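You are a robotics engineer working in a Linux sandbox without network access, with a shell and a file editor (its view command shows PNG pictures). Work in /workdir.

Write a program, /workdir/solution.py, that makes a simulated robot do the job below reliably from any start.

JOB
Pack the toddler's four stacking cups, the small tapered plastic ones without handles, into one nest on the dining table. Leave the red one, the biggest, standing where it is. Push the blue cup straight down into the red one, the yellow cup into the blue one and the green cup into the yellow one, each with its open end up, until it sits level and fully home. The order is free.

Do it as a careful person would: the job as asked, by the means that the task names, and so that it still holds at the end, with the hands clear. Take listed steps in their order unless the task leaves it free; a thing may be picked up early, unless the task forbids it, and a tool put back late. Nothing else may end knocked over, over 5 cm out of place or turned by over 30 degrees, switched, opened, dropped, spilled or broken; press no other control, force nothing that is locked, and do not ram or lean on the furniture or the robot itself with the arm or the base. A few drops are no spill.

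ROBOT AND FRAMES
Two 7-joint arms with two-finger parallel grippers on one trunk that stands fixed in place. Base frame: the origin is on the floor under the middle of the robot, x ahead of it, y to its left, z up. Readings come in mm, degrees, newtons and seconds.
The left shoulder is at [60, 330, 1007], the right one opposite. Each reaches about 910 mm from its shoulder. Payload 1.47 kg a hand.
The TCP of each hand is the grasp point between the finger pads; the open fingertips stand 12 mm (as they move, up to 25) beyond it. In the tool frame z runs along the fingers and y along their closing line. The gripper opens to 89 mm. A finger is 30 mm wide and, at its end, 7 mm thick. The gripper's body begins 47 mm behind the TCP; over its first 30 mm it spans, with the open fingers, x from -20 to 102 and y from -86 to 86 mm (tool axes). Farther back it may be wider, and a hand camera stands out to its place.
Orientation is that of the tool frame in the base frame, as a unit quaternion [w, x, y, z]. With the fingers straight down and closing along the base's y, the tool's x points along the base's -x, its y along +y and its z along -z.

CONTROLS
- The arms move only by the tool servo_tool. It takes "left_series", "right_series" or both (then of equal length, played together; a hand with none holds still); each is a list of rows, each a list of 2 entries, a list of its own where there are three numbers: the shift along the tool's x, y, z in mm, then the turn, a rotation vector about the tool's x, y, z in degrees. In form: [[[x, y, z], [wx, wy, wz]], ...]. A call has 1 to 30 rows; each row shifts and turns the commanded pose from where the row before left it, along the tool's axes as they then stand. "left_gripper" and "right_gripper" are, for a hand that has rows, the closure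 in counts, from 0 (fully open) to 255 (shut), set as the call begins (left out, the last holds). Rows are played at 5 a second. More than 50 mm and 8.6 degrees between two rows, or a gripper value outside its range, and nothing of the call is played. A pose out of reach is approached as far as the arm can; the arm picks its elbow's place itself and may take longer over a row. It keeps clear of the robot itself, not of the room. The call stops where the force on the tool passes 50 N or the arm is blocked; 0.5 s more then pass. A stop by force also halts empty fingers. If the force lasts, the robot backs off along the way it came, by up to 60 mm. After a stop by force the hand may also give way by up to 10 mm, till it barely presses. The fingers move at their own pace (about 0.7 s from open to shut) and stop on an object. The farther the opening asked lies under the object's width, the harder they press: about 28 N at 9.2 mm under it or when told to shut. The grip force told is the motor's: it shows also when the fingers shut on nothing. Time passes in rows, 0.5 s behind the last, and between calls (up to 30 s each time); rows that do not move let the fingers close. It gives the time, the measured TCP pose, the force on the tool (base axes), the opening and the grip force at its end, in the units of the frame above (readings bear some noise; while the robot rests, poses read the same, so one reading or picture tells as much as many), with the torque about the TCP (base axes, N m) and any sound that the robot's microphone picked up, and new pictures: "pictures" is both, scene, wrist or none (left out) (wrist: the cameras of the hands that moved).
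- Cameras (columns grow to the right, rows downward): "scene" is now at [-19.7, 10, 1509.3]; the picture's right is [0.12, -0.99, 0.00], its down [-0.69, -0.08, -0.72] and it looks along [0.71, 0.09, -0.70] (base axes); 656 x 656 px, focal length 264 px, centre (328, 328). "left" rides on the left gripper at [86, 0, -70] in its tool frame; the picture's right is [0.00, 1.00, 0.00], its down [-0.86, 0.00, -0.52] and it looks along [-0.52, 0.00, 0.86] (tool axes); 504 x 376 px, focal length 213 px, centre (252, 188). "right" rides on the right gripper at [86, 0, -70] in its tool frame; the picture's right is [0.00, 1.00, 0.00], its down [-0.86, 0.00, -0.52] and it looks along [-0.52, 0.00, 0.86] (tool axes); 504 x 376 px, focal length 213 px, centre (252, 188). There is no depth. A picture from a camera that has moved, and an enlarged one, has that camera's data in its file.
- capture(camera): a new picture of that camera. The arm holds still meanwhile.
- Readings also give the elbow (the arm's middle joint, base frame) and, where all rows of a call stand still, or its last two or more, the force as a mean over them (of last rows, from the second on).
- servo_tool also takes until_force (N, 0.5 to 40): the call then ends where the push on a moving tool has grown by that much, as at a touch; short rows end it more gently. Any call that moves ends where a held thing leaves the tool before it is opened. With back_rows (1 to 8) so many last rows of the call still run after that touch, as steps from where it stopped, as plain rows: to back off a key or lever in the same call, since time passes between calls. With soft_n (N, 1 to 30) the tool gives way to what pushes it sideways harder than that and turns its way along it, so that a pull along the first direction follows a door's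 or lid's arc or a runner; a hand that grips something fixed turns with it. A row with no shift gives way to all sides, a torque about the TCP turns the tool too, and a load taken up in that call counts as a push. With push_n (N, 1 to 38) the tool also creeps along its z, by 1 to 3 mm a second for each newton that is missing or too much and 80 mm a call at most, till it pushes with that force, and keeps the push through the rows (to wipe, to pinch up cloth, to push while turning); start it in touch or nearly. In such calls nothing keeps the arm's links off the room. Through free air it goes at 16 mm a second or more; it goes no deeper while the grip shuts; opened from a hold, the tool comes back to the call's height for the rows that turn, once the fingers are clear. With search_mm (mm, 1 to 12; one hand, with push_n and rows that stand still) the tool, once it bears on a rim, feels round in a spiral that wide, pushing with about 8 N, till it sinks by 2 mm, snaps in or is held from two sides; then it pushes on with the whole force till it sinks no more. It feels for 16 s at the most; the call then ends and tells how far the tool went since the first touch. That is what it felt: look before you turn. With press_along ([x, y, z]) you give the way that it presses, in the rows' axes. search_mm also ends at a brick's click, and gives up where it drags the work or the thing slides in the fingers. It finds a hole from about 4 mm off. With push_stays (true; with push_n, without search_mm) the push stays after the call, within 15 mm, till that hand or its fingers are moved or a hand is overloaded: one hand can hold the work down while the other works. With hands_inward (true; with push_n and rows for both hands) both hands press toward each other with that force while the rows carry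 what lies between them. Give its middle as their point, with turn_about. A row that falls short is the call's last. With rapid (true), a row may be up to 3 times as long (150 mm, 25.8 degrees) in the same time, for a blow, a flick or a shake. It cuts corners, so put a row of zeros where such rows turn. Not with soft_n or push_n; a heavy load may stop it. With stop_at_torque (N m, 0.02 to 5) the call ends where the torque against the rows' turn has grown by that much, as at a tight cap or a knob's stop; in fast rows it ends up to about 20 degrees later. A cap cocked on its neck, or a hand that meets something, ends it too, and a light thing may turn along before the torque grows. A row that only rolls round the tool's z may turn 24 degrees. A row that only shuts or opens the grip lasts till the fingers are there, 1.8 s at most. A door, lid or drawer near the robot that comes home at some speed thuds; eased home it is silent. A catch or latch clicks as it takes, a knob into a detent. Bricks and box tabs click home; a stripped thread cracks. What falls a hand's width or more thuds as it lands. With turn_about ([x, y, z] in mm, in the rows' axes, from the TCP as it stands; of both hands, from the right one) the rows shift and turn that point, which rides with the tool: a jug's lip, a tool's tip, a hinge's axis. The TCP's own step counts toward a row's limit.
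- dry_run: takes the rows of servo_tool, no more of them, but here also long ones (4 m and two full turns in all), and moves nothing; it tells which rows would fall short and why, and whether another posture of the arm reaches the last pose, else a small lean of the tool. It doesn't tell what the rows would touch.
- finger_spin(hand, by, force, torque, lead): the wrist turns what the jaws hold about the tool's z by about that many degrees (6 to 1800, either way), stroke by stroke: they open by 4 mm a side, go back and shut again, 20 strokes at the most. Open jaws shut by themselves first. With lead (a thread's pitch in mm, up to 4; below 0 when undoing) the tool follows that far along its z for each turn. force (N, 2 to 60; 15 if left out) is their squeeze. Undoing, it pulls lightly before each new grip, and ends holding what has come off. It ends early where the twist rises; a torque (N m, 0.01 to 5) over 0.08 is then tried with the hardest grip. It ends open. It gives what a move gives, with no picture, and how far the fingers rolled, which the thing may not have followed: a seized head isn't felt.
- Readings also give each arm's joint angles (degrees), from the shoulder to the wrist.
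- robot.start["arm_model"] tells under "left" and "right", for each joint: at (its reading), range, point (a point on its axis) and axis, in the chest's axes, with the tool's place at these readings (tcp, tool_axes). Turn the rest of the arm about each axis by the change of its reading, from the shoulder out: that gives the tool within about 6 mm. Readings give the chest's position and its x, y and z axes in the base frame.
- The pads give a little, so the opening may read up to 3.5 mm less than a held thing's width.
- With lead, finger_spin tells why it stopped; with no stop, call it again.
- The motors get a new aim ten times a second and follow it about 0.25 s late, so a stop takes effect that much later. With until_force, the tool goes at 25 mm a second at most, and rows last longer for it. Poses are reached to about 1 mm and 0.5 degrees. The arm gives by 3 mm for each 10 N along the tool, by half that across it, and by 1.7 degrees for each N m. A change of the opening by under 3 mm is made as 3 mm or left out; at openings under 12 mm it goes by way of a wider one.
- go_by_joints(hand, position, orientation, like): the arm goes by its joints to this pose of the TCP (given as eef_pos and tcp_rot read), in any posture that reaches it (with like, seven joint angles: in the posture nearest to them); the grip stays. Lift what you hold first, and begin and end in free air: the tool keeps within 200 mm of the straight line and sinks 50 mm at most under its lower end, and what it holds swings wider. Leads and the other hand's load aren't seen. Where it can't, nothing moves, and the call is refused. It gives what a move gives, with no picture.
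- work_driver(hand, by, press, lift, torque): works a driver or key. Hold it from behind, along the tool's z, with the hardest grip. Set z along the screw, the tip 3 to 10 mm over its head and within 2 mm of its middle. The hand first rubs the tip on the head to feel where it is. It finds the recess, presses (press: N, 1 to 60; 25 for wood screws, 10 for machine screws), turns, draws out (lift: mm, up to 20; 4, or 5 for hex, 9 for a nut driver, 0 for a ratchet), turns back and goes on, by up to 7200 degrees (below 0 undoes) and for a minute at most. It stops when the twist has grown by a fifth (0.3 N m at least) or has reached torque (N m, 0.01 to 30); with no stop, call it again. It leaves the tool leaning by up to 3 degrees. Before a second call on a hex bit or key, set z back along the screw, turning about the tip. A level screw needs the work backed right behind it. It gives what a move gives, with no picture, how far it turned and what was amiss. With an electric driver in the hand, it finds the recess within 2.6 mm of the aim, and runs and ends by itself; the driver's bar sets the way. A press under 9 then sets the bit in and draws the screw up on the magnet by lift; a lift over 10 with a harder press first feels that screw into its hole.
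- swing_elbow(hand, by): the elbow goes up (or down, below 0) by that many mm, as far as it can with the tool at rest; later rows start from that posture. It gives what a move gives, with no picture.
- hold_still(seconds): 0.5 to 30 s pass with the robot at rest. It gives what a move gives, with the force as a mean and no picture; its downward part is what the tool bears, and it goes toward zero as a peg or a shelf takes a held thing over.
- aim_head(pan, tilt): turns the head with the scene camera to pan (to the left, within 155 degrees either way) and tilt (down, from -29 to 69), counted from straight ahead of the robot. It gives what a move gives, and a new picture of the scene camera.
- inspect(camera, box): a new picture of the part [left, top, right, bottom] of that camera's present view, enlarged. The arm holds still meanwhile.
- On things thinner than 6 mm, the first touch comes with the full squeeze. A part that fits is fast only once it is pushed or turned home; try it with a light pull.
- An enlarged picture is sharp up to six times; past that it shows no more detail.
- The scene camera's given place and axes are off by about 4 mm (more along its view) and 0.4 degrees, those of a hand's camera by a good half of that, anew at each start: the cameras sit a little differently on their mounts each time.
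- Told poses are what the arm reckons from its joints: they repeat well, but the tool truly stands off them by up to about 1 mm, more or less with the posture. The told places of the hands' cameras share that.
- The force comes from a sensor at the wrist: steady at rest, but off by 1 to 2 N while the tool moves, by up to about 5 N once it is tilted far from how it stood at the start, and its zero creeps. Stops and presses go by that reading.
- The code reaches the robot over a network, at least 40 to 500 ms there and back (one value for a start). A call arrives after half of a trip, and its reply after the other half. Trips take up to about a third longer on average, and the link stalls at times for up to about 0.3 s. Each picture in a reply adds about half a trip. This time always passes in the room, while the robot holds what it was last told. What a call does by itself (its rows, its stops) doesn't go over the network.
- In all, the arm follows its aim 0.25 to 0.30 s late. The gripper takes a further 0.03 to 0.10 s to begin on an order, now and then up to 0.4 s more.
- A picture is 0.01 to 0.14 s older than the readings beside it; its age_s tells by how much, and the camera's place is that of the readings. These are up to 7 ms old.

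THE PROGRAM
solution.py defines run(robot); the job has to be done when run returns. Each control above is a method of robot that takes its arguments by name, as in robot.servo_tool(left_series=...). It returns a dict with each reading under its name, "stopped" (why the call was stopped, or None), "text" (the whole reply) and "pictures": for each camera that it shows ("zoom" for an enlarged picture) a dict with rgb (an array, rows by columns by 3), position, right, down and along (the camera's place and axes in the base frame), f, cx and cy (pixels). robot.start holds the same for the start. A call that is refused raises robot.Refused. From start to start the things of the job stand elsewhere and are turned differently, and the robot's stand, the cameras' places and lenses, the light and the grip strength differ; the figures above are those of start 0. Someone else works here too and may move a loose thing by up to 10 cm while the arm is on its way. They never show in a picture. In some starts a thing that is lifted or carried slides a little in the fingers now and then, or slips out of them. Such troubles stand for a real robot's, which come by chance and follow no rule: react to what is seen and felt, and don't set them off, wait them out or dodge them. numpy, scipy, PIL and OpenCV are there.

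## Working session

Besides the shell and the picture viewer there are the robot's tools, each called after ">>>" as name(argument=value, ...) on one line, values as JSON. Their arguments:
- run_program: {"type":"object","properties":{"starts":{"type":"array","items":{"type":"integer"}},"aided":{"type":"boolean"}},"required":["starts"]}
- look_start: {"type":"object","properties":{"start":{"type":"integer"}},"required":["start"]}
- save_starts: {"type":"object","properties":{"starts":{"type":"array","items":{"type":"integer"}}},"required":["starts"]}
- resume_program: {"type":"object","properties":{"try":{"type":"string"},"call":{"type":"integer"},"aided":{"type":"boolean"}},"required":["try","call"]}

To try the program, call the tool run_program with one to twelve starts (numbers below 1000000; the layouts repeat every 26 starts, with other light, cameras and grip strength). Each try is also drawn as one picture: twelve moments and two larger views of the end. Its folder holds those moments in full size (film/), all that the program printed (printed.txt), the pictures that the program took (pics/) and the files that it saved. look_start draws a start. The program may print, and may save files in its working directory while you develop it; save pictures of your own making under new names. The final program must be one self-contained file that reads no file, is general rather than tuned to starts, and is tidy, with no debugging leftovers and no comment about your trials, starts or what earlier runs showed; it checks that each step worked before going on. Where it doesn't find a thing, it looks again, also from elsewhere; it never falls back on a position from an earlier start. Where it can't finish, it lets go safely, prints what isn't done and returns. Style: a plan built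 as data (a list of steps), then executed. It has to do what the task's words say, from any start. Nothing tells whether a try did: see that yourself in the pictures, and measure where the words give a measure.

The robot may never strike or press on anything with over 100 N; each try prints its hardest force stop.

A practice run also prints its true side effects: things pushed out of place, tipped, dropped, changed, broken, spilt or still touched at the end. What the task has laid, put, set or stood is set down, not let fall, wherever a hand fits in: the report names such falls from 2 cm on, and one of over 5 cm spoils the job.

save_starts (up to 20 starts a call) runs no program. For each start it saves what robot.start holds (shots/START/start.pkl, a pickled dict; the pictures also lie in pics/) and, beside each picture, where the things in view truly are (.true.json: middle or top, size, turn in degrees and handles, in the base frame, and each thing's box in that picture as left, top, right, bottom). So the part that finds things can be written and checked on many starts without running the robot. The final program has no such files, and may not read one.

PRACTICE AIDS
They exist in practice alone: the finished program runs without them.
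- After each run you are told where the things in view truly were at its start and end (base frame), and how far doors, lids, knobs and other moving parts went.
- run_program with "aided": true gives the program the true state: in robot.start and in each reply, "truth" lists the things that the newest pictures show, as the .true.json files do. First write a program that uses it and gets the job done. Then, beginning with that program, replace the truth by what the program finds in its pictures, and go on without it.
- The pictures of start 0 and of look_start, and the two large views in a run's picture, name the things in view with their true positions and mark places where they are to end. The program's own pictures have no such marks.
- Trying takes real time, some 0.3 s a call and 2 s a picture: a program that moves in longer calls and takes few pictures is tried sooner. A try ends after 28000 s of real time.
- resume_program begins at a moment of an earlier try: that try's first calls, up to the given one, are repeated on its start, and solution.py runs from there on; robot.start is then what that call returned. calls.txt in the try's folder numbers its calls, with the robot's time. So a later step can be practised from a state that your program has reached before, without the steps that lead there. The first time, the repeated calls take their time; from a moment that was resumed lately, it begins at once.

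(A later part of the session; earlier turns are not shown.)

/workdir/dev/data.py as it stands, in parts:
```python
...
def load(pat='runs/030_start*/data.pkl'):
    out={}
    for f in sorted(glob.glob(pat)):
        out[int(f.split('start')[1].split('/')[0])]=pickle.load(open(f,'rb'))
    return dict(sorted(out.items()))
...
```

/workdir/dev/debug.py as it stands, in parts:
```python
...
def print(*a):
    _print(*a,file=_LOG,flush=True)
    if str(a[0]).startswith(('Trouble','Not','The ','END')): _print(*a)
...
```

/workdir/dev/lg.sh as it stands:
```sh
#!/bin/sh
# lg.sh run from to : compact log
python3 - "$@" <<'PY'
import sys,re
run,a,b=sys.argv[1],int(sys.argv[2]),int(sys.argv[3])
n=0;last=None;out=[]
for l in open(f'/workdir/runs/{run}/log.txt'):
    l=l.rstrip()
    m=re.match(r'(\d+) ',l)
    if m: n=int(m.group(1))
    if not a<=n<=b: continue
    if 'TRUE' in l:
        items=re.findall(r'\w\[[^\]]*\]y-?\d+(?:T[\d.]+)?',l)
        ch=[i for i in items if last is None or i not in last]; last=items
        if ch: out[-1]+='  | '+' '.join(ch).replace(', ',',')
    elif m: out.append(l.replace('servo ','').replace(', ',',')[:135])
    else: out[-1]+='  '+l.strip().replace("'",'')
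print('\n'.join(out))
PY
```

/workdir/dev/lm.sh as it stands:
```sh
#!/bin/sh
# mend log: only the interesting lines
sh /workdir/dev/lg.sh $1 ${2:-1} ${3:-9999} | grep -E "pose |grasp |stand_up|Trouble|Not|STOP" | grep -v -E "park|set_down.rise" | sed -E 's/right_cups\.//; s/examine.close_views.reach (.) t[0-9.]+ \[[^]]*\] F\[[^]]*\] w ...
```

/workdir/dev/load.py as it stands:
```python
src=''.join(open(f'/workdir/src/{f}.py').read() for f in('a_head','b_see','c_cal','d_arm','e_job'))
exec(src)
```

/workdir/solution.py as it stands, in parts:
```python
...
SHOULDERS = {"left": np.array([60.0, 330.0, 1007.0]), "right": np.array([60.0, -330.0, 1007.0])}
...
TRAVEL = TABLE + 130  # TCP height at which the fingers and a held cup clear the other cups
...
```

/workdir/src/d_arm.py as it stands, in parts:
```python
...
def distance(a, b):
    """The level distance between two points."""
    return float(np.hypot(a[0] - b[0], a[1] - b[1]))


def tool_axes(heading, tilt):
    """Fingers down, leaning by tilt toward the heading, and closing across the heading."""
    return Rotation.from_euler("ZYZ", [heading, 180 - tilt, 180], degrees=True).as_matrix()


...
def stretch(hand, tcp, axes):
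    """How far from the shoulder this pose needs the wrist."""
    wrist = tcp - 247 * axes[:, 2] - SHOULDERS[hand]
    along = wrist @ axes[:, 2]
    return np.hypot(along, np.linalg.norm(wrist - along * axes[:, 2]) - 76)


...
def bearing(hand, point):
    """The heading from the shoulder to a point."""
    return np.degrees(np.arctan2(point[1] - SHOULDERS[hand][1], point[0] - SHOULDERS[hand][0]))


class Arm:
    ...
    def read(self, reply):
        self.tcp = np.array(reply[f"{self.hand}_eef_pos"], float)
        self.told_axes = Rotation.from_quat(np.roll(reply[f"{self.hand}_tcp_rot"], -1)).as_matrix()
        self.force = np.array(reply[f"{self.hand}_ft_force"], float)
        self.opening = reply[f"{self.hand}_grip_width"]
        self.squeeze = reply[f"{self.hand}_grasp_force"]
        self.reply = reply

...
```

```bash
cd /workdir && sh dev/lg.sh 074_start149 1 9999 | grep -n -E "Trouble|see |pose |grasp " | cut -c1-260 | head -70
```

```text
4:4 inspe survey.<genexpr>.views  see [red] [914.7  83.2] 1.0  see [blue] [686.3 -26.5] 1.0  see [yellow] [563.7  89.2] 1.0  see [green] [605.5 203.8] 1.0
5:5 put_into.pick.approach.reach l t12.4 [563.2,88.9,879.5] F[0.2,0.1,0.0] w88.8 g0.2  see [green] [599.8 201.5] 0.88  see [yellow] [557.2  86.1] 1.0
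6:6 put_into.pick.approach.reach l t14.0 [556.9,85.8,880.2] F[0.2,0.1,-0.2] w88.8 g0.1  see [green] [600.  201.6] 0.94  see [yellow] [557.3  86.3] 0.98
12:12 convey._inj_carry.carry.reach l t26.2 [611.7,36.7,818.0] F[0.0,0.1,-0.2] w68.8 g27.8  | y[609,36,789]y-1  see [blue] [679.6 -31. ] 0.58
13:13 put_into l t28.0 [611.8,36.8,818.0] F[0.0,0.0,-0.3] w68.8 g28.7  see [blue] [679.6 -31.2] 0.58
21:21 press_down.push_points.approach.reach l t40.7 [679.9,-31.0,879.4] F[0.0,0.1,-0.1] w88.8 g0.1  see [blue, yellow] [679.7 -32.6] 0.65
34:34 put_into.pick.approach.reach l t70.8 [600.7,201.8,879.7] F[-0.2,0.3,-0.1] w88.8 g0.0  see [green] [598.  199.1] 0.88
35:35 put_into.pick.approach.reach l t72.4 [598.9,199.1,879.9] F[0.0,0.2,-0.1] w88.8 g0.1  see [green] [598.1 199.1] 0.88
41:41 convey._inj_carry.carry.reach l t85.1 [650.4,55.9,814.1] F[0.0,0.0,-0.5] w57.9 g26.8  | g[647,56,785]y169  see [blue, yellow] [679.3 -30.9] 0.81
44:44 put_into._inj_carry.reach l t90.0 [670.7,-0.2,867.6] F[0.0,0.1,-0.2] w88.3 g0.1  | g[628,120,769]y-120T180  Trouble: the green cup isnt in the fingers.
50:50 inspe survey.<genexpr>.views  see [red] [914.8  83.2] 1.0  see [blue] [688.3 -27.6] 0.88  see [blue, yellow] [688.3 -27.6] 0.88  see [green] None 0.0  see [green] [630.9 125.7] 0.5
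52:52 inspe survey.<genexpr>.views  see [green] None 0.0  see [green] [630.7 129.2] 0.54
54:54 inspe survey.<genexpr>.views  see [green] None 0.0  see [green] [630.1 125.1] 0.67
55:55 bring_near.pick.approach.reach l t107.9 [678.9,-30.5,879.6] F[-0.3,0.1,-0.3] w88.3 g0.0  see [blue, yellow] [679.5 -32. ] 1.0
66:66 put_into.pick.approach.reach l t127.4 [629.5,124.8,880.1] F[-0.1,0.3,-0.3] w88.8 g0.1  see [green] [634.2 121.7] 0.46  Trouble: the green cup isnt where it was.
73:73 right_cups.examine.close_views.reach r t140.8 [538.8,19.0,937.1] F[-0.6,0.2,-0.5] w88.8 g0.1  pose blue [635. -33. 774.] 0.0 0.99 9  pose yellow [636. -33. 775.] 5.0 0.91 24
78:78 right_cups.examine.close_views.reach l t152.6 [591.2,216.1,936.8] F[-0.1,0.0,-0.3] w88.8 g0.1  pose green [627. 122. 773.] 177.0 0.97 19  grasp green [628.71, 121.36, 781.85] [[0.92, -0.33, -0.2], [-0.33, -0.94, 0.03], [-0.2, 0.04, -0.98]] 60
96:96 right_cups.examine.close_views.reach r t197.8 [538.8,18.3,936.6] F[-0.5,-0.2,-0.3] w88.8 g0.0  pose blue [635. -33. 774.] 1.0 0.99 10  pose yellow [636. -33. 775.] 5.0 0.91 25
101:101 right_cups.examine.close_views.reach l t210.2 [601.8,218.2,937.0] F[0.0,0.1,-0.1] w88.8 g0.0  pose green [625. 122. 777.] 88.0 0.86 39  grasp green [641.14, 116.21, 788.53] [[0.94, -0.22, -0.25], [-0.15, -0.95, 0.29], [-0.3, -0.24, -0.92]] 60
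119:119 right_cups.examine.close_views.reach r t259.0 [538.6,18.2,936.3] F[-0.4,0.1,-0.4] w88.8 g0.1  pose blue [635. -33. 774.] 0.0 0.99 9  pose yellow [636. -33. 775.] 4.0 0.9 25
124:124 right_cups.examine.close_views.reach l t271.5 [603.9,214.0,936.7] F[-0.1,0.1,-0.4] w88.8 g0.0  pose green [635. 119. 769.] 1.0 0.97 17
128:128 inspe survey.<genexpr>.views  see [red] [914.8  83.2] 1.0  see [blue] [644.5 -24.9] 0.88  see [blue, yellow] [644.5 -24.9] 0.88  see [green] [643.7 123.3] 1.0
129:129 press_down.push_points.approach.reach l t282.6 [634.6,-33.1,879.9] F[0.0,0.3,0.0] w88.8 g0.1  see [blue, yellow] [636.6 -29.7] 1.0
130:130 press_down.push_points.approach.reach l t284.1 [636.3,-29.8,880.2] F[-0.2,0.3,-0.2] w88.8 g0.1  see [green] [636.3 118.4] 0.71  see [blue, yellow] [636.6 -29.3] 1.0
139:139 put_into.pick.approach.reach l t304.2 [636.1,118.7,880.5] F[0.0,0.3,-0.2] w88.8 g0.0  see [blue, yellow] [636.1 -27.1] 1.0  see [green] [636.3 118.7] 0.88
145:145 convey._inj_carry.carry.reach l t315.9 [641.6,67.4,813.0] F[-0.2,0.5,-0.5] w59.5 g27.4  | g[639,67,785]y-107  see [blue, yellow] [636.4 -27.5] 0.71
153:153 press_down.push_points.approach.reach l t328.3 [636.5,-27.4,880.3] F[-0.3,0.2,-0.2] w88.8 g0.0  see [blue, yellow, green] [636.6 -29. ] 1.0
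164:164 put_into.pick.approach.reach r t356.1 [637.7,-29.0,881.8] F[-0.1,0.3,-1.1] w88.8 g0.1  see [blue, yellow, green] [635.1 -30.6] 1.0
174:174 put_into.pick.approach.reach l t386.2 [635.7,29.0,879.7] F[-0.1,-0.4,0.0] w88.8 g0.0  see [blue, yellow, green] [632.4  35.8] 1.0
175:175 put_into.pick.approach.reach l t388.6 [632.5,35.8,880.5] F[0.0,-0.5,-0.4] w88.8 g0.0  see [blue, yellow, green] [632.5  36.1] 1.0
185:185 put_into.pick.approach.reach r t418.0 [640.1,-23.7,879.2] F[-0.5,-0.3,-0.9] w88.8 g0.0  see [blue, yellow, green] [634.9 -28.7] 1.0
186:186 put_into.pick.approach.reach r t419.5 [634.7,-28.5,880.5] F[-0.4,-0.1,-0.6] w88.8 g0.0  see [blue, yellow, green] [635.1 -28.6] 1.0
196:196 put_into.pick.approach.reach l t448.6 [634.7,31.9,879.2] F[0.1,-0.4,-0.3] w88.8 g0.1  see [blue, yellow, green] [629.6  37. ] 1.0
197:197 put_into.pick.approach.reach l t450.1 [629.5,37.3,880.1] F[0.1,-0.5,-0.2] w88.8 g0.1  see [blue, yellow, green] [629.4  36.9] 1.0
203:203 put_into.pick.slide_clear.set_fingers l t467.5 [607.0,-50.8,816.2] F[0.1,-0.5,-0.2] w25.9 g0.1  | b[632,-28,775]y-163 y[632,-28,778]y27 g[632,-28,780]y-98  Trouble: the blue cup cant be taken.
208:208 inspe survey.<genexpr>.views  see [red] [914.7  83.2] 1.0  see [blue] [640.9 -21.2] 0.9  see [blue, yellow] [640.9 -21.2] 0.9  see [blue, yellow, green] [640.9 -21.2] 0.9
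209:209 put_into.pick.approach.reach r t482.0 [637.1,-23.4,879.3] F[-0.4,-0.5,-0.6] w88.8 g0.1  see [blue, yellow, green] [631.9 -27.9] 1.0
210:210 put_into.pick.approach.reach r t483.6 [631.7,-27.8,879.3] F[-0.3,-0.4,-0.7] w88.8 g0.0  see [blue, yellow, green] [632.  -27.8] 1.0
218:218 slide_clear.reach_down.rise.reach r t498.8 [637.5,-69.4,880.5] F[-0.5,-0.4,-0.8] w25.6 g0.1  Trouble: the fingers cant get at the blue cup.
222:222 inspe survey.<genexpr>.views  see [red] [914.7  83.2] 1.0  see [blue] [640.2 -21.3] 0.92  see [blue, yellow] [640.2 -21.3] 0.92  see [blue, yellow, green] [640.2 -21.3] 0.92
223:223 put_into.pick.approach.reach r t511.9 [633.0,-27.7,879.6] F[-0.7,-0.5,-0.8] w88.8 g0.0  see [blue, yellow, green] [631.1 -27.6] 1.0
233:233 put_into.pick.approach.reach l t542.1 [638.6,31.9,878.1] F[0.3,-0.4,-0.2] w88.8 g0.1  see [blue, yellow, green] [634.   38.4] 1.0
234:234 put_into.pick.approach.reach l t543.6 [633.5,38.6,878.3] F[0.2,-0.3,0.0] w88.8 g0.1  see [blue, yellow, green] [634.1  38.3] 1.0
244:244 put_into.pick.approach.reach r t573.2 [634.1,-22.1,879.2] F[-1.2,-0.3,-0.6] w88.3 g0.0  see [blue, yellow, green] [628.7 -26.1] 1.0
245:245 put_into.pick.approach.reach r t574.8 [629.2,-26.0,880.1] F[-0.7,-0.3,-0.6] w88.3 g0.1  see [blue, yellow, green] [628.7 -26.4] 1.0
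255:255 put_into.pick.approach.reach l t604.0 [643.9,30.5,880.0] F[0.3,-0.3,0.0] w88.8 g0.1  see [blue, yellow, green] [636.9  36.9] 1.0
256:256 put_into.pick.approach.reach l t605.6 [637.0,36.6,879.8] F[0.3,-0.3,-0.1] w88.8 g0.0  see [blue, yellow, green] [636.7  37. ] 1.0
262:262 put_into.pick.slide_clear.set_fingers l t623.1 [606.1,-52.3,816.5] F[0.4,-0.1,-0.2] w25.9 g0.0  | y[630,-28,778]y26  Trouble: the blue cup cant be taken.
267:267 inspe survey.<genexpr>.views  see [red] [914.7  83.2] 1.0  see [blue] [638.7 -21.7] 0.9  see [blue, yellow] [638.7 -21.7] 0.9  see [blue, yellow, green] [638.7 -21.7] 0.9
268:268 put_into.pick.approach.reach r t637.1 [637.0,-23.9,879.1] F[-0.9,-0.3,-0.4] w88.8 g0.1  see [blue, yellow, green] [629.6 -28.1] 1.0
269:269 put_into.pick.approach.reach r t638.6 [629.4,-27.8,880.4] F[-0.9,-0.5,-0.5] w88.8 g0.0  see [blue, yellow, green] [629.6 -28.2] 1.0
279:279 put_into.pick.approach.reach l t668.1 [636.8,31.5,879.6] F[0.6,0.0,-0.2] w88.8 g0.0  see [blue, yellow, green] [629.6  36.8] 1.0
280:280 put_into.pick.approach.reach l t669.6 [629.7,36.5,880.6] F[0.4,-0.1,-0.2] w88.8 g0.0  see [blue, yellow, green] [629.3  36.8] 1.0
290:290 put_into.pick.approach.reach r t698.9 [636.6,-22.8,879.2] F[-0.9,-0.4,-0.1] w88.8 g0.1  see [blue, yellow, green] [630.2 -26.9] 1.0
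291:291 put_into.pick.approach.reach r t700.5 [629.9,-27.3,879.5] F[-0.9,-0.6,-0.5] w88.8 g0.0  see [blue, yellow, green] [630.5 -26.8] 1.0
301:301 put_into.pick.approach.reach l t730.7 [638.4,32.4,879.3] F[0.3,-0.1,0.0] w88.3 g0.1  see [blue, yellow, green] [630.5  38.9] 1.0
302:302 put_into.pick.approach.reach l t732.3 [630.7,38.9,880.2] F[0.4,-0.1,0.0] w88.3 g0.0  see [blue, yellow, green] [630.5  38.7] 1.0
308:308 put_into.pick.slide_clear.set_fingers l t749.7 [608.3,-49.1,816.1] F[0.4,-0.1,0.2] w25.9 g0.1  | y[632,-25,778]y26  Trouble: the blue cup cant be taken.
316:316 right_cups.examine.close_views.reach r t766.5 [532.2,22.4,937.4] F[-0.9,-0.5,-0.4] w88.3 g0.0  pose blue [631. -27. 774.] 0.0 0.99 10  pose yellow [633. -26. 774.] 5.0 0.88 27  pose green [633. -26. 776.] 4.0 0.84 35
320:320 inspe survey.<genexpr>.views  see [red] [914.7  83.2] 1.0  see [blue] [640.9 -18.9] 0.92  see [blue, yellow] [640.9 -18.9] 0.92  see [blue, yellow, green] [640.9 -18.9] 0.92
321:321 put_into.pick.approach.reach r t778.8 [637.8,-20.4,880.0] F[-1.2,-0.4,-0.4] w88.3 g0.0  see [blue, yellow, green] [631.9 -25.3] 1.0
322:322 put_into.pick.approach.reach r t780.4 [631.8,-25.4,879.8] F[-1.0,-0.4,-0.7] w88.3 g0.1  see [blue, yellow, green] [631.8 -25.5] 1.0
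332:332 put_into.pick.approach.reach l t809.0 [639.9,34.6,879.8] F[0.6,0.0,0.2] w88.8 g0.0  see [blue, yellow, green] [632.1  40.6] 1.0
333:333 put_into.pick.approach.reach l t810.5 [632.1,40.6,879.6] F[0.6,-0.2,0.1] w88.8 g0.1  see [blue, yellow, green] [631.8  40.8] 1.0
343:343 put_into.pick.approach.reach r t840.0 [639.1,-18.6,879.8] F[-1.0,0.0,-0.7] w88.8 g0.0  see [blue, yellow, green] [632.1 -21.8] 1.0
344:344 put_into.pick.approach.reach r t841.5 [632.4,-21.7,879.9] F[-1.0,-0.4,-0.5] w88.8 g0.1  see [blue, yellow, green] [632.4 -22.2] 1.0
354:354 put_into.pick.approach.reach l t872.6 [640.6,37.2,880.7] F[0.4,-0.1,0.3] w88.3 g0.0  see [blue, yellow, green] [634.2  42.7] 1.0
355:355 put_into.pick.approach.reach l t874.2 [634.5,42.0,880.8] F[0.5,-0.2,0.1] w88.3 g0.0  see [blue, yellow, green] [633.8  42.8] 1.0
361:361 put_into.pick.slide_clear.set_fingers l t892.4 [603.0,-45.9,817.4] F[0.5,-0.2,0.1] w25.6 g0.1  | b[627,-22,775]y-165 y[627,-22,778]y25 g[627,-22,780]y-100  Trouble: the blue cup cant be taken.
369:369 right_cups.examine.close_views.reach r t908.5 [530.9,25.3,936.6] F[-0.9,-0.3,-0.1] w88.8 g0.0  pose blue [627. -24. 774.] 0.0 0.99 10  pose yellow [628. -23. 774.] 5.0 0.89 27  pose green [628. -23. 776.] 4.0 0.86 34
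```

```bash
cd /workdir && cat > /tmp/t1.py <<'EOF'
exec(open('dev/load.py').read())
import glob,json
for p in [(914.7,83.2),(904,75),(925,85)]:
    for hand in SHOULDERS:
        print(p,hand,[ (t,round(max(stretch(hand,np.array([*p,z]),tool_axes(bearing(hand,p),t)) for z in (810,TRAVEL)))) for t in range(50,90,4)])
R=[]
for f in sorted(glob.glob('shots/*/pics/*scene*.true.json')):
    d=json.load(open(f))
    things=d if isinstance(d,list) else d.get('things',d)
    for t in things:
        if t['name']=='stacking cup' and round(max(t['size']))==92:
            c=t.get('centre') or t.get('middle')
            R.append((int(f.split('/')[1]),np.round(c[:2]).tolist(),round(min(distance(c,s) for s in SHOULDERS.values()))))
for r in sorted(R): print(r)
EOF
python3 /tmp/t1.py
```

```text
(914.7, 83.2) left [(50, 659), (54, 655), (58, 653), (62, 653), (66, 654), (70, 658), (74, 663), (78, 668), (82, 661), (86, 657)]
(914.7, 83.2) right [(50, 718), (54, 714), (58, 712), (62, 711), (66, 712), (70, 715), (74, 720), (78, 726), (82, 721), (86, 716)]
(904, 75) left [(50, 651), (54, 647), (58, 645), (62, 645), (66, 647), (70, 650), (74, 655), (78, 660), (82, 654), (86, 649)]
(904, 75) right [(50, 705), (54, 701), (58, 699), (62, 698), (66, 700), (70, 703), (74, 707), (78, 713), (82, 708), (86, 703)]
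(925, 85) left [(50, 668), (54, 664), (58, 662), (62, 662), (66, 664), (70, 667), (74, 672), (78, 677), (82, 671), (86, 666)]
(925, 85) right [(50, 728), (54, 724), (58, 722), (62, 721), (66, 722), (70, 725), (74, 730), (78, 736), (82, 731), (86, 726)]
(0, [784.0, -85.0], 764)
(1, [783.0, 71.0], 768)
(2, [820.0, -30.0], 817)
(3, [613.0, 217.0], 564)
(4, [841.0, -2.0], 847)
(5, [805.0, 95.0], 781)
(6, [812.0, 10.0], 817)
(7, [839.0, -54.0], 826)
(8, [738.0, 174.0], 696)
(9, [616.0, 155.0], 583)
(10, [601.0, 9.0], 629)
(11, [855.0, 6.0], 858)
(12, [837.0, 60.0], 823)
```

```bash
cd /workdir && for s in 144 147; do echo == $s; cat runs/074_start$s/printed.txt; sh dev/lm.sh 074_start$s | cut -c1-260 | head -70; done
```

```text
== 144
Not: inject drop yellow 0.58 left 42
Trouble: the yellow cup isn't in the fingers.
Trouble: no upright yellow cup is in sight.
Trouble: the fingers can't get at the fallen yellow cup.
Trouble: no upright yellow cup is in sight.
Trouble: the fingers can't get at the fallen yellow cup.
Trouble: no upright yellow cup is in sight.
Trouble: the fingers can't get at the fallen yellow cup.
Trouble: no upright yellow cup is in sight.
Trouble: the fingers can't get at the fallen yellow cup.
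Trouble: no upright yellow cup is in sight.
Trouble: the fingers can't get at the fallen yellow cup.
Trouble: no upright yellow cup is in sight.
Trouble: the fingers can't get at the fallen yellow cup.
Trouble: no upright yellow cup is in sight.
Trouble: the fingers can't get at the fallen yellow cup.
Trouble: no upright yellow cup is in sight.
Not done: the blue cup isn't pressed home, the yellow cup isn't pressed home, the green cup isn't pressed home.
END
27 put_into._inj_carry.carry.reach l t54.3 [661.7,22.1,872.3] F[2.4,1.2,-0.3] w68.7 g24.0  | y[666,18,841]y133  Not: inject drop yellow 0.58 left 42
28 put_into._inj_carry.reach l t56.0 [655.6,14.6,872.1] F[2.5,0.8,0.2] w88.8 g0.0  | b[636,-18,775]y147 r[753,75,778]y118 y[677,55,782]y143T87  Trouble: the yellow cup isnt in the fingers.
41 survey.<genexpr>.views r t80.1 [660.3,-69.7,980.3] F[-0.1,0.5,-0.2] w88.8 g0.0  see [yellow] None 0.0  see [yellow, green] None 0.0  see [yellow] None 0.0  see [yellow, green] None 0.0  Trouble: no upright yellow cup is in sight.
47 view r  pose blue [634. -19. 775.] 1.0 0.99 18
52 view l  pose yellow [676.  55. 784.] 87.0 0.77 54
55 view l  pose green [580. 133. 769.] 0.0 0.99 13  grasp yellow [685.65, 71.03, 791.1] [[0.63, 0.77, 0.0], [0.72, -0.59, -0.36], [-0.28, 0.23, -0.93]] 60
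56 go_by stand_up.swing l t115.7 [660.7,89.9,924.0] F[0.5,-0.7,-0.4] w88.8 g0.0 J[28.7,33.6,-18.2,82.0,34.1,64.4,49.8]
57 stand_up.set_fingers l t117.1 [660.6,89.6,923.9] F[0.5,-0.8,-0.2] w88.8 g0.1
58 stand_up l t122.9 [682.4,73.0,808.1] F[0.2,-0.8,0.4] w88.8 g0.0 TOUCH  | r[754,74,778]y117
59 stand_up l t124.4 [660.3,90.2,924.0] F[0.6,-0.8,0.0] w88.8 g0.1  Trouble: the fingers cant get at the fallen yellow cup.
70 survey.<genexpr>.views r t145.3 [659.8,-69.5,981.5] F[0.0,0.1,-0.1] w88.8 g0.1  see [yellow] None 0.0  see [yellow, green] None 0.0  see [yellow] [680.3  60.5] 0.33  see [yellow, green] [680.3  60.5] 0.33  Trouble: no upright yellow cup is in sight.
76 view r  pose blue [634. -19. 775.] 1.0 0.99 20
81 view l  pose yellow [675.  55. 784.] 87.0 0.82 49
84 view l  pose green [580. 133. 769.] 0.0 0.99 16  grasp yellow [685.51, 71.0, 790.86] [[0.63, 0.77, 0.0], [0.72, -0.59, -0.36], [-0.28, 0.23, -0.93]] 60
85 go_by stand_up.swing l t179.8 [660.5,89.9,923.6] F[0.4,-0.8,-0.1] w88.8 g0.2 J[28.9,33.6,-18.3,82.0,34.1,64.3,49.8]
86 stand_up.set_fingers l t181.3 [660.4,90.4,923.2] F[0.4,-0.3,-0.1] w88.8 g0.1
87 stand_up l t187.2 [682.8,74.2,807.8] F[0.3,-0.4,0.1] w88.8 g0.0 TOUCH  | r[755,74,778]y117
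88 stand_up l t188.6 [660.3,90.4,923.4] F[0.6,-0.5,0.2] w88.8 g0.0  Trouble: the fingers cant get at the fallen yellow cup.
99 survey.<genexpr>.views r t208.6 [660.7,-70.0,978.4] F[-0.2,0.5,-0.7] w88.8 g0.1  see [yellow] None 0.0  see [yellow, green] None 0.0  see [yellow] None 0.0  see [yellow, green] None 0.0  Trouble: no upright yellow cup is in sight.
105 view r  pose blue [634. -19. 775.] 1.0 0.99 19
110 view l  pose yellow [676.  55. 784.] 86.0 0.79 49
113 view l  pose green [580. 133. 768.] 0.0 0.98 17  grasp yellow [685.68, 71.0, 791.02] [[0.63, 0.77, 0.01], [0.72, -0.59, -0.36], [-0.27, 0.23, -0.93]] 60
114 go_by stand_up.swing l t242.5 [659.8,90.0,923.5] F[-0.1,-1.3,0.2] w88.8 g0.1 J[29.2,33.2,-18.6,82.8,34.3,63.7,49.7]
115 stand_up.set_fingers l t244.0 [660.2,91.1,923.3] F[0.6,-0.5,0.1] w88.8 g0.0
116 stand_up l t249.8 [682.4,73.6,807.8] F[0.5,-0.7,0.6] w88.8 g0.4 TOUCH  | r[756,73,778]y117
117 stand_up l t251.8 [660.5,89.6,922.2] F[0.7,-1.1,-0.2] w88.8 g0.1  | r[756,73,778]y116  Trouble: the fingers cant get at the fallen yellow cup.
128 survey.<genexpr>.views r t272.7 [660.4,-69.2,981.0] F[-0.2,0.0,-0.2] w88.8 g0.1  see [yellow] [681.6  60.2] 0.29  see [yellow, green] [681.6  60.2] 0.29  see [yellow] None 0.0  see [yellow, green] None 0.0  Trouble: no upright yellow cup is in sight.
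134 view r  pose blue [634. -19. 776.] 1.0 0.99 16
139 view l  pose yellow [675.  55. 784.] 87.0 0.83 45
142 view l  pose green [580. 133. 768.] 0.0 0.99 16  grasp yellow [685.51, 71.03, 790.94] [[0.63, 0.77, -0.0], [0.72, -0.59, -0.36], [-0.28, 0.23, -0.93]] 60
143 go_by stand_up.swing l t306.6 [661.0,90.6,924.4] F[0.2,-0.7,-0.1] w88.8 g0.1 J[28.7,33.7,-18.4,81.8,34.5,64.7,49.5]
144 stand_up.set_fingers l t308.1 [661.0,90.4,924.2] F[0.3,-0.7,-0.2] w88.8 g0.1
145 stand_up l t313.9 [682.1,73.9,808.0] F[0.1,-0.6,0.8] w88.8 g0.0 TOUCH  | r[757,72,778]y116
146 stand_up l t315.3 [660.6,89.6,924.3] F[0.3,-0.8,0.3] w88.8 g0.2  Trouble: the fingers cant get at the fallen yellow cup.
157 survey.<genexpr>.views r t337.4 [659.4,-70.3,979.7] F[-0.2,0.3,-0.5] w88.8 g0.0  see [yellow] [681.2  60.6] 0.42  see [yellow, green] [681.2  60.6] 0.42  see [yellow] None 0.0  see [yellow, green] None 0.0  Trouble: no upright yellow cup is in sight.
163 view r  pose blue [634. -20. 776.] 1.0 0.99 17
168 view l  pose yellow [676.  55. 784.] 87.0 0.86 43
171 view l  pose green [580. 133. 769.] 0.0 0.99 15  grasp yellow [685.6, 71.13, 790.96] [[0.63, 0.77, 0.0], [0.72, -0.59, -0.36], [-0.28, 0.23, -0.93]] 60
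172 go_by stand_up.swing l t370.5 [659.9,90.1,923.4] F[0.1,-1.3,0.2] w88.8 g0.1 J[28.7,33.4,-18.0,82.5,34.2,64.0,49.7]
173 stand_up.set_fingers l t372.0 [659.9,90.3,923.5] F[0.2,-0.9,0.0] w88.8 g0.0
174 stand_up l t377.8 [682.7,73.9,807.9] F[-0.2,-0.8,0.7] w88.8 g0.5 TOUCH  | r[758,72,778]y116
175 stand_up l t379.2 [660.1,90.0,923.9] F[0.1,-1.2,0.2] w88.8 g0.1  | r[758,72,778]y115  Trouble: the fingers cant get at the fallen yellow cup.
186 survey.<genexpr>.views r t401.3 [660.3,-69.3,981.5] F[0.0,0.5,-0.3] w88.8 g0.0  see [yellow] None 0.0  see [yellow, green] None 0.0  see [yellow] None 0.0  see [yellow, green] None 0.0  Trouble: no upright yellow cup is in sight.
192 view r  pose blue [634. -19. 775.] 1.0 0.99 19
197 view l  pose yellow [676.  55. 784.] 87.0 0.85 38
200 view l  pose green [580. 133. 769.] 0.0 0.99 15  grasp yellow [685.65, 71.08, 791.11] [[0.63, 0.78, 0.01], [0.72, -0.59, -0.37], [-0.28, 0.24, -0.93]] 60
201 go_by stand_up.swing l t434.9 [659.7,90.1,922.9] F[0.3,-0.8,-0.1] w88.8 g0.1 J[28.6,33.1,-17.8,83.0,34.2,63.5,49.7]
202 stand_up.set_fingers l t436.4 [659.7,90.2,923.1] F[0.1,-0.8,0.2] w88.8 g0.0
203 stand_up l t442.2 [683.2,73.6,807.1] F[-0.1,-0.9,1.3] w88.8 g0.3 TOUCH  | r[758,71,778]y115
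204 stand_up l t443.6 [659.3,89.7,923.4] F[0.1,-0.9,0.5] w88.8 g0.1  Trouble: the fingers cant get at the fallen yellow cup.
215 survey.<genexpr>.views r t463.9 [661.8,-70.5,981.3] F[0.0,0.1,0.0] w88.8 g0.1  see [yellow] None 0.0  see [yellow, green] None 0.0  see [yellow] None 0.0  see [yellow, green] None 0.0  Trouble: no upright yellow cup is in sight.
221 view r  pose blue [634. -20. 776.] 1.0 0.98 17
226 view l  pose yellow [676.  55. 784.] 87.0 0.89 36
229 view l  pose green [580. 133. 769.] 0.0 0.99 15  grasp yellow [685.53, 71.12, 791.2] [[0.63, 0.78, 0.01], [0.72, -0.59, -0.36], [-0.28, 0.24, -0.93]] 60
230 go_by stand_up.swing l t496.2 [660.4,90.0,922.8] F[0.4,-0.5,0.4] w88.8 g0.1 J[28.6,33.2,-17.8,82.8,34.3,63.6,49.6]
231 stand_up.set_fingers l t497.7 [660.4,90.2,923.0] F[0.5,-0.5,0.3] w88.8 g0.1
232 stand_up l t503.5 [683.1,73.4,807.4] F[0.2,-0.6,1.3] w88.8 g0.2 TOUCH  | r[759,70,778]y115
233 stand_up l t504.9 [659.0,90.2,924.0] F[0.4,-0.6,0.3] w88.8 g0.1  Trouble: the fingers cant get at the fallen yellow cup.
244 survey.<genexpr>.views r t525.6 [658.5,-68.6,977.9] F[0.0,0.3,-0.1] w88.8 g0.0  see [yellow] [681.7  60.4] 0.31  see [yellow, green] [681.7  60.4] 0.31  see [yellow] [682.   60.5] 0.31  see [yellow, green] [682.   60.5] 0.31  Trouble: no upright yellow cup
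== 147
Not: inject drop yellow 0.79 left 21
Trouble: the yellow cup isn't in the fingers.
Not: inject drop blue 0.65 left 40
Trouble: the blue cup isn't in the fingers.
Trouble: the blue cup isn't where it was.
Trouble: it found no way there; nothing moved.
Trouble: the blue cup isn't where it was.
Trouble: the blue cup isn't where it was.
Trouble: the blue cup isn't where it was.
Trouble: the fingers felt nothing.
Trouble: the blue cup isn't where it was.
Trouble: the fingers felt nothing.
Trouble: the blue cup isn't where it was.
Trouble: the blue cup isn't where it was.
Trouble: the blue cup isn't where it was.
Trouble: the fingers felt nothing.
Trouble: the fingers felt nothing.
Trouble: the blue cup isn't where it was.
Not done: the blue cup isn't pressed home, the yellow cup isn't pressed home, the green cup isn't pressed home.
END
14 put_into._inj_carry.carry.reach l t26.4 [632.8,135.2,870.7] F[-0.1,-0.1,-0.7] w71.2 g27.7  | y[631,136,841]y122  Not: inject drop yellow 0.79 left 21
15 put_into._inj_carry.reach l t28.0 [631.3,127.1,871.0] F[0.0,-0.1,0.2] w88.7 g0.0  | y[642,135,821]y123  Trouble: the yellow cup isnt in the fingers.
82 put_into._inj_carry.carry.reach l t153.1 [814.0,161.2,888.8] F[-0.2,-0.3,-0.9] w82.1 g27.6  | b[813,161,850]y168 y[813,161,853]y133 g[813,161,855]y-82  Not: inject drop blue 0.65 left 40
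83 put_into._inj_carry.reach l t154.8 [822.8,162.2,889.2] F[-0.4,-0.2,-0.1] w88.7 g0.1  | b[716,163,786]y98T87 r[854,167,778]y53 y[713,163,787]y92T87 g[706,163,786]y-90T86  Trouble: the blue cup isnt in the fingers.
89 press_down.push_points.approach.reach l t165.5 [713.8,163.8,879.4] F[-0.2,0.2,-0.2] w88.7 g0.1  see [red] [852.6 166.6] 0.44  see [blue, yellow, green] None 0.0  Trouble: the blue cup isnt where it was.
96 view l  pose blue [714. 163. 787.] 85.0 0.91 31  pose green [669. 163. 790.] 96.0 0.38 172  grasp green [684.88, 164.54, 796.85] [[0.96, 0.02, -0.27], [-0.03, -0.98, -0.17], [-0.27, 0.17, -0.95]] 60
97 go_by stand_up.swing l t181.2 [677.7,189.7,932.4] F[0.5,0.7,-0.1] w88.7 g0.1 J[3.4,56.2,12.6,37.8,2.6,100.4,11.5]
98 stand_up.set_fingers l t182.6 [677.7,189.9,932.8] F[0.4,0.7,-0.2] w88.7 g0.0
99 stand_up l t188.9 [685.5,164.9,795.9] F[0.5,0.6,-0.4] w88.7 g0.0
100 stand_up.set_fingers l t190.6 [685.6,165.0,796.2] F[0.4,0.8,-0.2] w80.0 g27.7  | b[716,163,786]y97T87 g[706,164,786]y-91T87
101 stand_up.reach l t191.7 [697.9,167.3,799.7] F[0.6,0.9,-1.0] w79.6 g27.1  | b[728,166,789]y98T87 y[725,166,790]y92T87 g[719,166,789]y-91T86
102 stand_up.reach l t193.7 [677.0,172.4,924.0] F[0.4,0.5,-1.4] w79.6 g27.0  | b[707,171,914]y98T86 y[704,171,914]y92T86 g[698,171,914]y-91T86
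103 go_by stand_up.swing l t197.1 [634.2,-0.2,925.2] F[-1.0,-0.2,-1.2] w78.5 g24.6 J[29.3,26.5,1.0,124.7,1.1,-31.1,-0.9] ['h  | b[650,-10,951]y2T162 y[650,-9,948]y37T162 g[792,50,769]y-134
104 stand_up.set_down.lower l t202.0 [634.8,0.1,819.3] F[-1.1,0.3,-1.0] w78.5 g24.2  | b[651,-9,845]y2T162 y[579,29,783]y40T83
105 stand_up.set_down.lower l t204.2 [635.1,-0.3,808.7] F[-1.3,0.4,-0.5] w78.5 g24.2 TOUCH  | b[652,-10,835]y2T162 y[573,22,782]y36T87
106 stand_up.set_down.let_go l t205.9 [635.0,-0.3,808.8] F[-1.2,0.5,-0.6] w88.7 g0.0  | b[675,-28,775]y-65T180 y[570,23,782]y41T87
114 view r  pose blue [674. -30. 777.] 178.0 1.0 15
119 view l  pose yellow [568.  23. 783.] 85.0 0.78 43
122 view l  pose green [789.  50. 770.] 5.0 0.97 20  grasp yellow [578.11, 7.04, 790.4] [[0.51, -0.84, -0.18], [-0.82, -0.54, 0.2], [-0.26, 0.05, -0.96]] 60
123 go_by stand_up.swing l t240.8 [584.1,11.0,929.7] F[0.3,0.4,-0.2] w88.7 g0.1 J[34.3,48.1,-2.9,50.8,-1.9,96.0,-25.5]
124 stand_up.set_fingers l t242.2 [583.9,10.6,930.2] F[0.5,0.6,0.1] w88.7 g0.0
125 stand_up l t248.5 [578.1,7.5,790.9] F[0.6,-0.1,0.2] w88.7 g0.2
126 stand_up.set_fingers l t250.4 [578.2,7.5,791.3] F[0.6,0.0,0.3] w67.3 g27.6  | y[569,23,782]y38T87
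127 stand_up.reach l t251.7 [591.6,-13.6,794.8] F[0.2,0.4,-0.2] w67.3 g28.0  | y[582,2,785]y38T87
128 stand_up.reach l t253.7 [586.5,-9.9,925.5] F[0.2,0.6,-0.5] w67.3 g28.2  | y[577,5,916]y38T87
129 go_by stand_up.swing l t257.3 [601.8,106.3,925.2] F[-1.3,0.0,-0.8] w65.9 g28.0 J[26.3,16.8,-4.6,141.3,-1.9,-37.8,2.4]  | y[608,106,907]y135T12
130 stand_up.set_down.lower l t262.7 [601.5,106.2,809.5] F[-1.4,-0.1,-0.7] w65.9 g28.4  | y[608,106,791]y135T12
131 stand_up.set_down.lower l t264.7 [601.5,106.3,796.1] F[-1.1,0.3,0.4] w65.9 g27.8  | y[608,106,778]y135T12
132 stand_up.set_down.let_go l t266.6 [601.4,106.3,796.0] F[-0.9,0.1,-0.5] w88.7 g0.0  | y[606,106,772]y129
140 view r  pose blue [674. -30. 777.] 178.0 0.99 14
145 view l  pose yellow [604. 106. 772.] 2.0 0.96 24
148 view l  pose green [789.  50. 770.] 5.0 0.97 22  grasp blue [674.05, -30.88, 778.11] [[0.71, -0.68, -0.16], [-0.68, -0.73, 0.1], [-0.18, 0.03, -0.98]] 60
151 go_by stand_up.swing r t306.2 [663.3,-34.2,917.4] F[0.0,-0.4,0.0] w88.7 g0.1 J[22.1,56.3,2.2,39.6,7.1,90.2,66.4]
152 stand_up.set_fingers r t307.7 [664.0,-34.1,918.0] F[0.0,-0.3,0.1] w88.7 g0.0
153 stand_up r t314.1 [674.0,-31.8,777.4] F[-0.2,-0.3,0.0] w88.7 g0.2
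154 stand_up.set_fingers r t315.7 [674.0,-31.7,777.9] F[-0.7,-0.5,1.0] w73.5 g28.0  | b[672,-30,775]y-66T180
155 stand_up.reach r t316.6 [672.6,-32.0,781.1] F[0.2,-0.4,-0.4] w73.5 g27.8  | b[670,-30,778]y-66T180
156 stand_up.reach r t319.0 [663.0,-37.4,924.4] F[-0.2,-0.1,-0.3] w73.5 g27.8  | b[661,-36,921]y-66T180  Trouble: it found no way there; nothing moved.
166 press_down.push_points.approach.reach r t339.6 [593.8,110.1,879.5] F[0.1,-0.2,0.2] w88.7 g0.0  see [blue, yellow] None 0.0  Trouble: the blue cup isnt where it was.
173 view l  pose yellow [605. 108. 772.] 2.0 0.94 25
176 view l  pose green [789.  50. 770.] 4.0 0.97 16
181 press_down.push_points.approach.reach l t366.7 [593.5,109.2,879.2] F[0.1,0.8,-0.4] w88.7 g0.0  see [blue, yellow] None 0.0  Trouble: the blue cup isnt where it was.
188 view l  pose yellow [605. 108. 772.] 2.0 0.97 20
191 view l  pose green [789.  50. 770.] 4.0 0.96 18
196 press_down.push_points.approach.reach l t393.1 [593.6,109.2,879.4] F[0.0,0.9,-0.3] w88.7 g0.0  see [blue, yellow] None 0.0  Trouble: the blue cup isnt where it was.
203 view l  pose yellow [605. 108. 772.] 2.0 0.97 18
206 view l  pose green [789.  50. 770.] 4.0 0.98 21
215 push_home.press_down.feel.lower l t429.6 [611.6,106.0,781.7] F[0.4,1.1,0.1] w0.0 g22.4  Trouble: the fingers felt nothing.
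221 press_down.push_points.approach.reach l t439.7 [593.3,109.4,879.9] F[0.2,0.7,-0.4] w88.7 g0.0  see [blue, yellow] None 0.0  Trouble: the blue cup isnt where it was.
228 view l  pose yellow [605. 108. 772.] 4.0 0.95 23
231 view l  pose green [789.  50. 770.] 5.0 0.97 21
240 push_home.press_down.feel.lower l t475.9 [612.0,106.0,780.8] F[0.5,0.7,-0.4] w0.0 g22.6  Trouble: the fingers felt nothing.
246 press_down.push_points.approach.reach l t485.8 [593.2,109.2,879.6] F[0.7,0.8,0.0] w88.7 g0.1  see [blue, yellow] None 0.0  Trouble: the blue cup isnt where it was.
253 view l  pose yellow [605. 108. 772.] 3.0 0.97 21
256 view l  pose green [789.  50. 770.] 4.0 0.98 19
261 press_down.push_points.approach.reach l t512.8 [593.5,109.5,879.8] F[0.6,1.0,-0.2] w88.7 g0.1  see [blue, yellow] None 0.0  Trouble: the blue cup isnt where it was.
268 view l  pose yellow [605. 108. 772.] 4.0 0.94 22
271 view l  pose green [789.  50. 770.] 5.0 0.96 21
276 press_down.push_points.approach.reach l t539.2 [593.7,109.1,879.9] F[0.4,0.9,-0.2] w88.7 g0.0  see [blue, yellow] None 0.0  Trouble: the blue cup isnt where it was.
283 view l  pose yellow [605. 108. 772.] 4.0 0.94 24
286 view l  pose green [789.  50. 770.] 4.0 0.98 18
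295 push_home.press_down.feel.lower l t575.1 [611.6,105.9,781.5] F[0.5,0.7,-0.2] w0.0 g22.7  Trouble: the fingers felt nothing.
305 push_home.press_down.feel.lower l t595.2 [611.5,105.9,780.7] F[0.4,1.0,-0.2] w0.0 g23.0  Trouble: the fingers felt nothing.
313 view l  pose yellow [605. 108. 772.] 2.0 0.97 19
316 view l  pose green [789.  50. 770.] 4.0 0.99 18
321 press_down.push_points.approach.reach l t622.8 [593.7,109.2,879.9] F[0.5,1.0,-0.4] w88.7 g0.0  see [blue, yellow] None 0.0  Trouble: the blue cup isnt where it was.  Not done: the blue cup isnt pressed home, the yellow cup isnt pressed home, the green cup 
```

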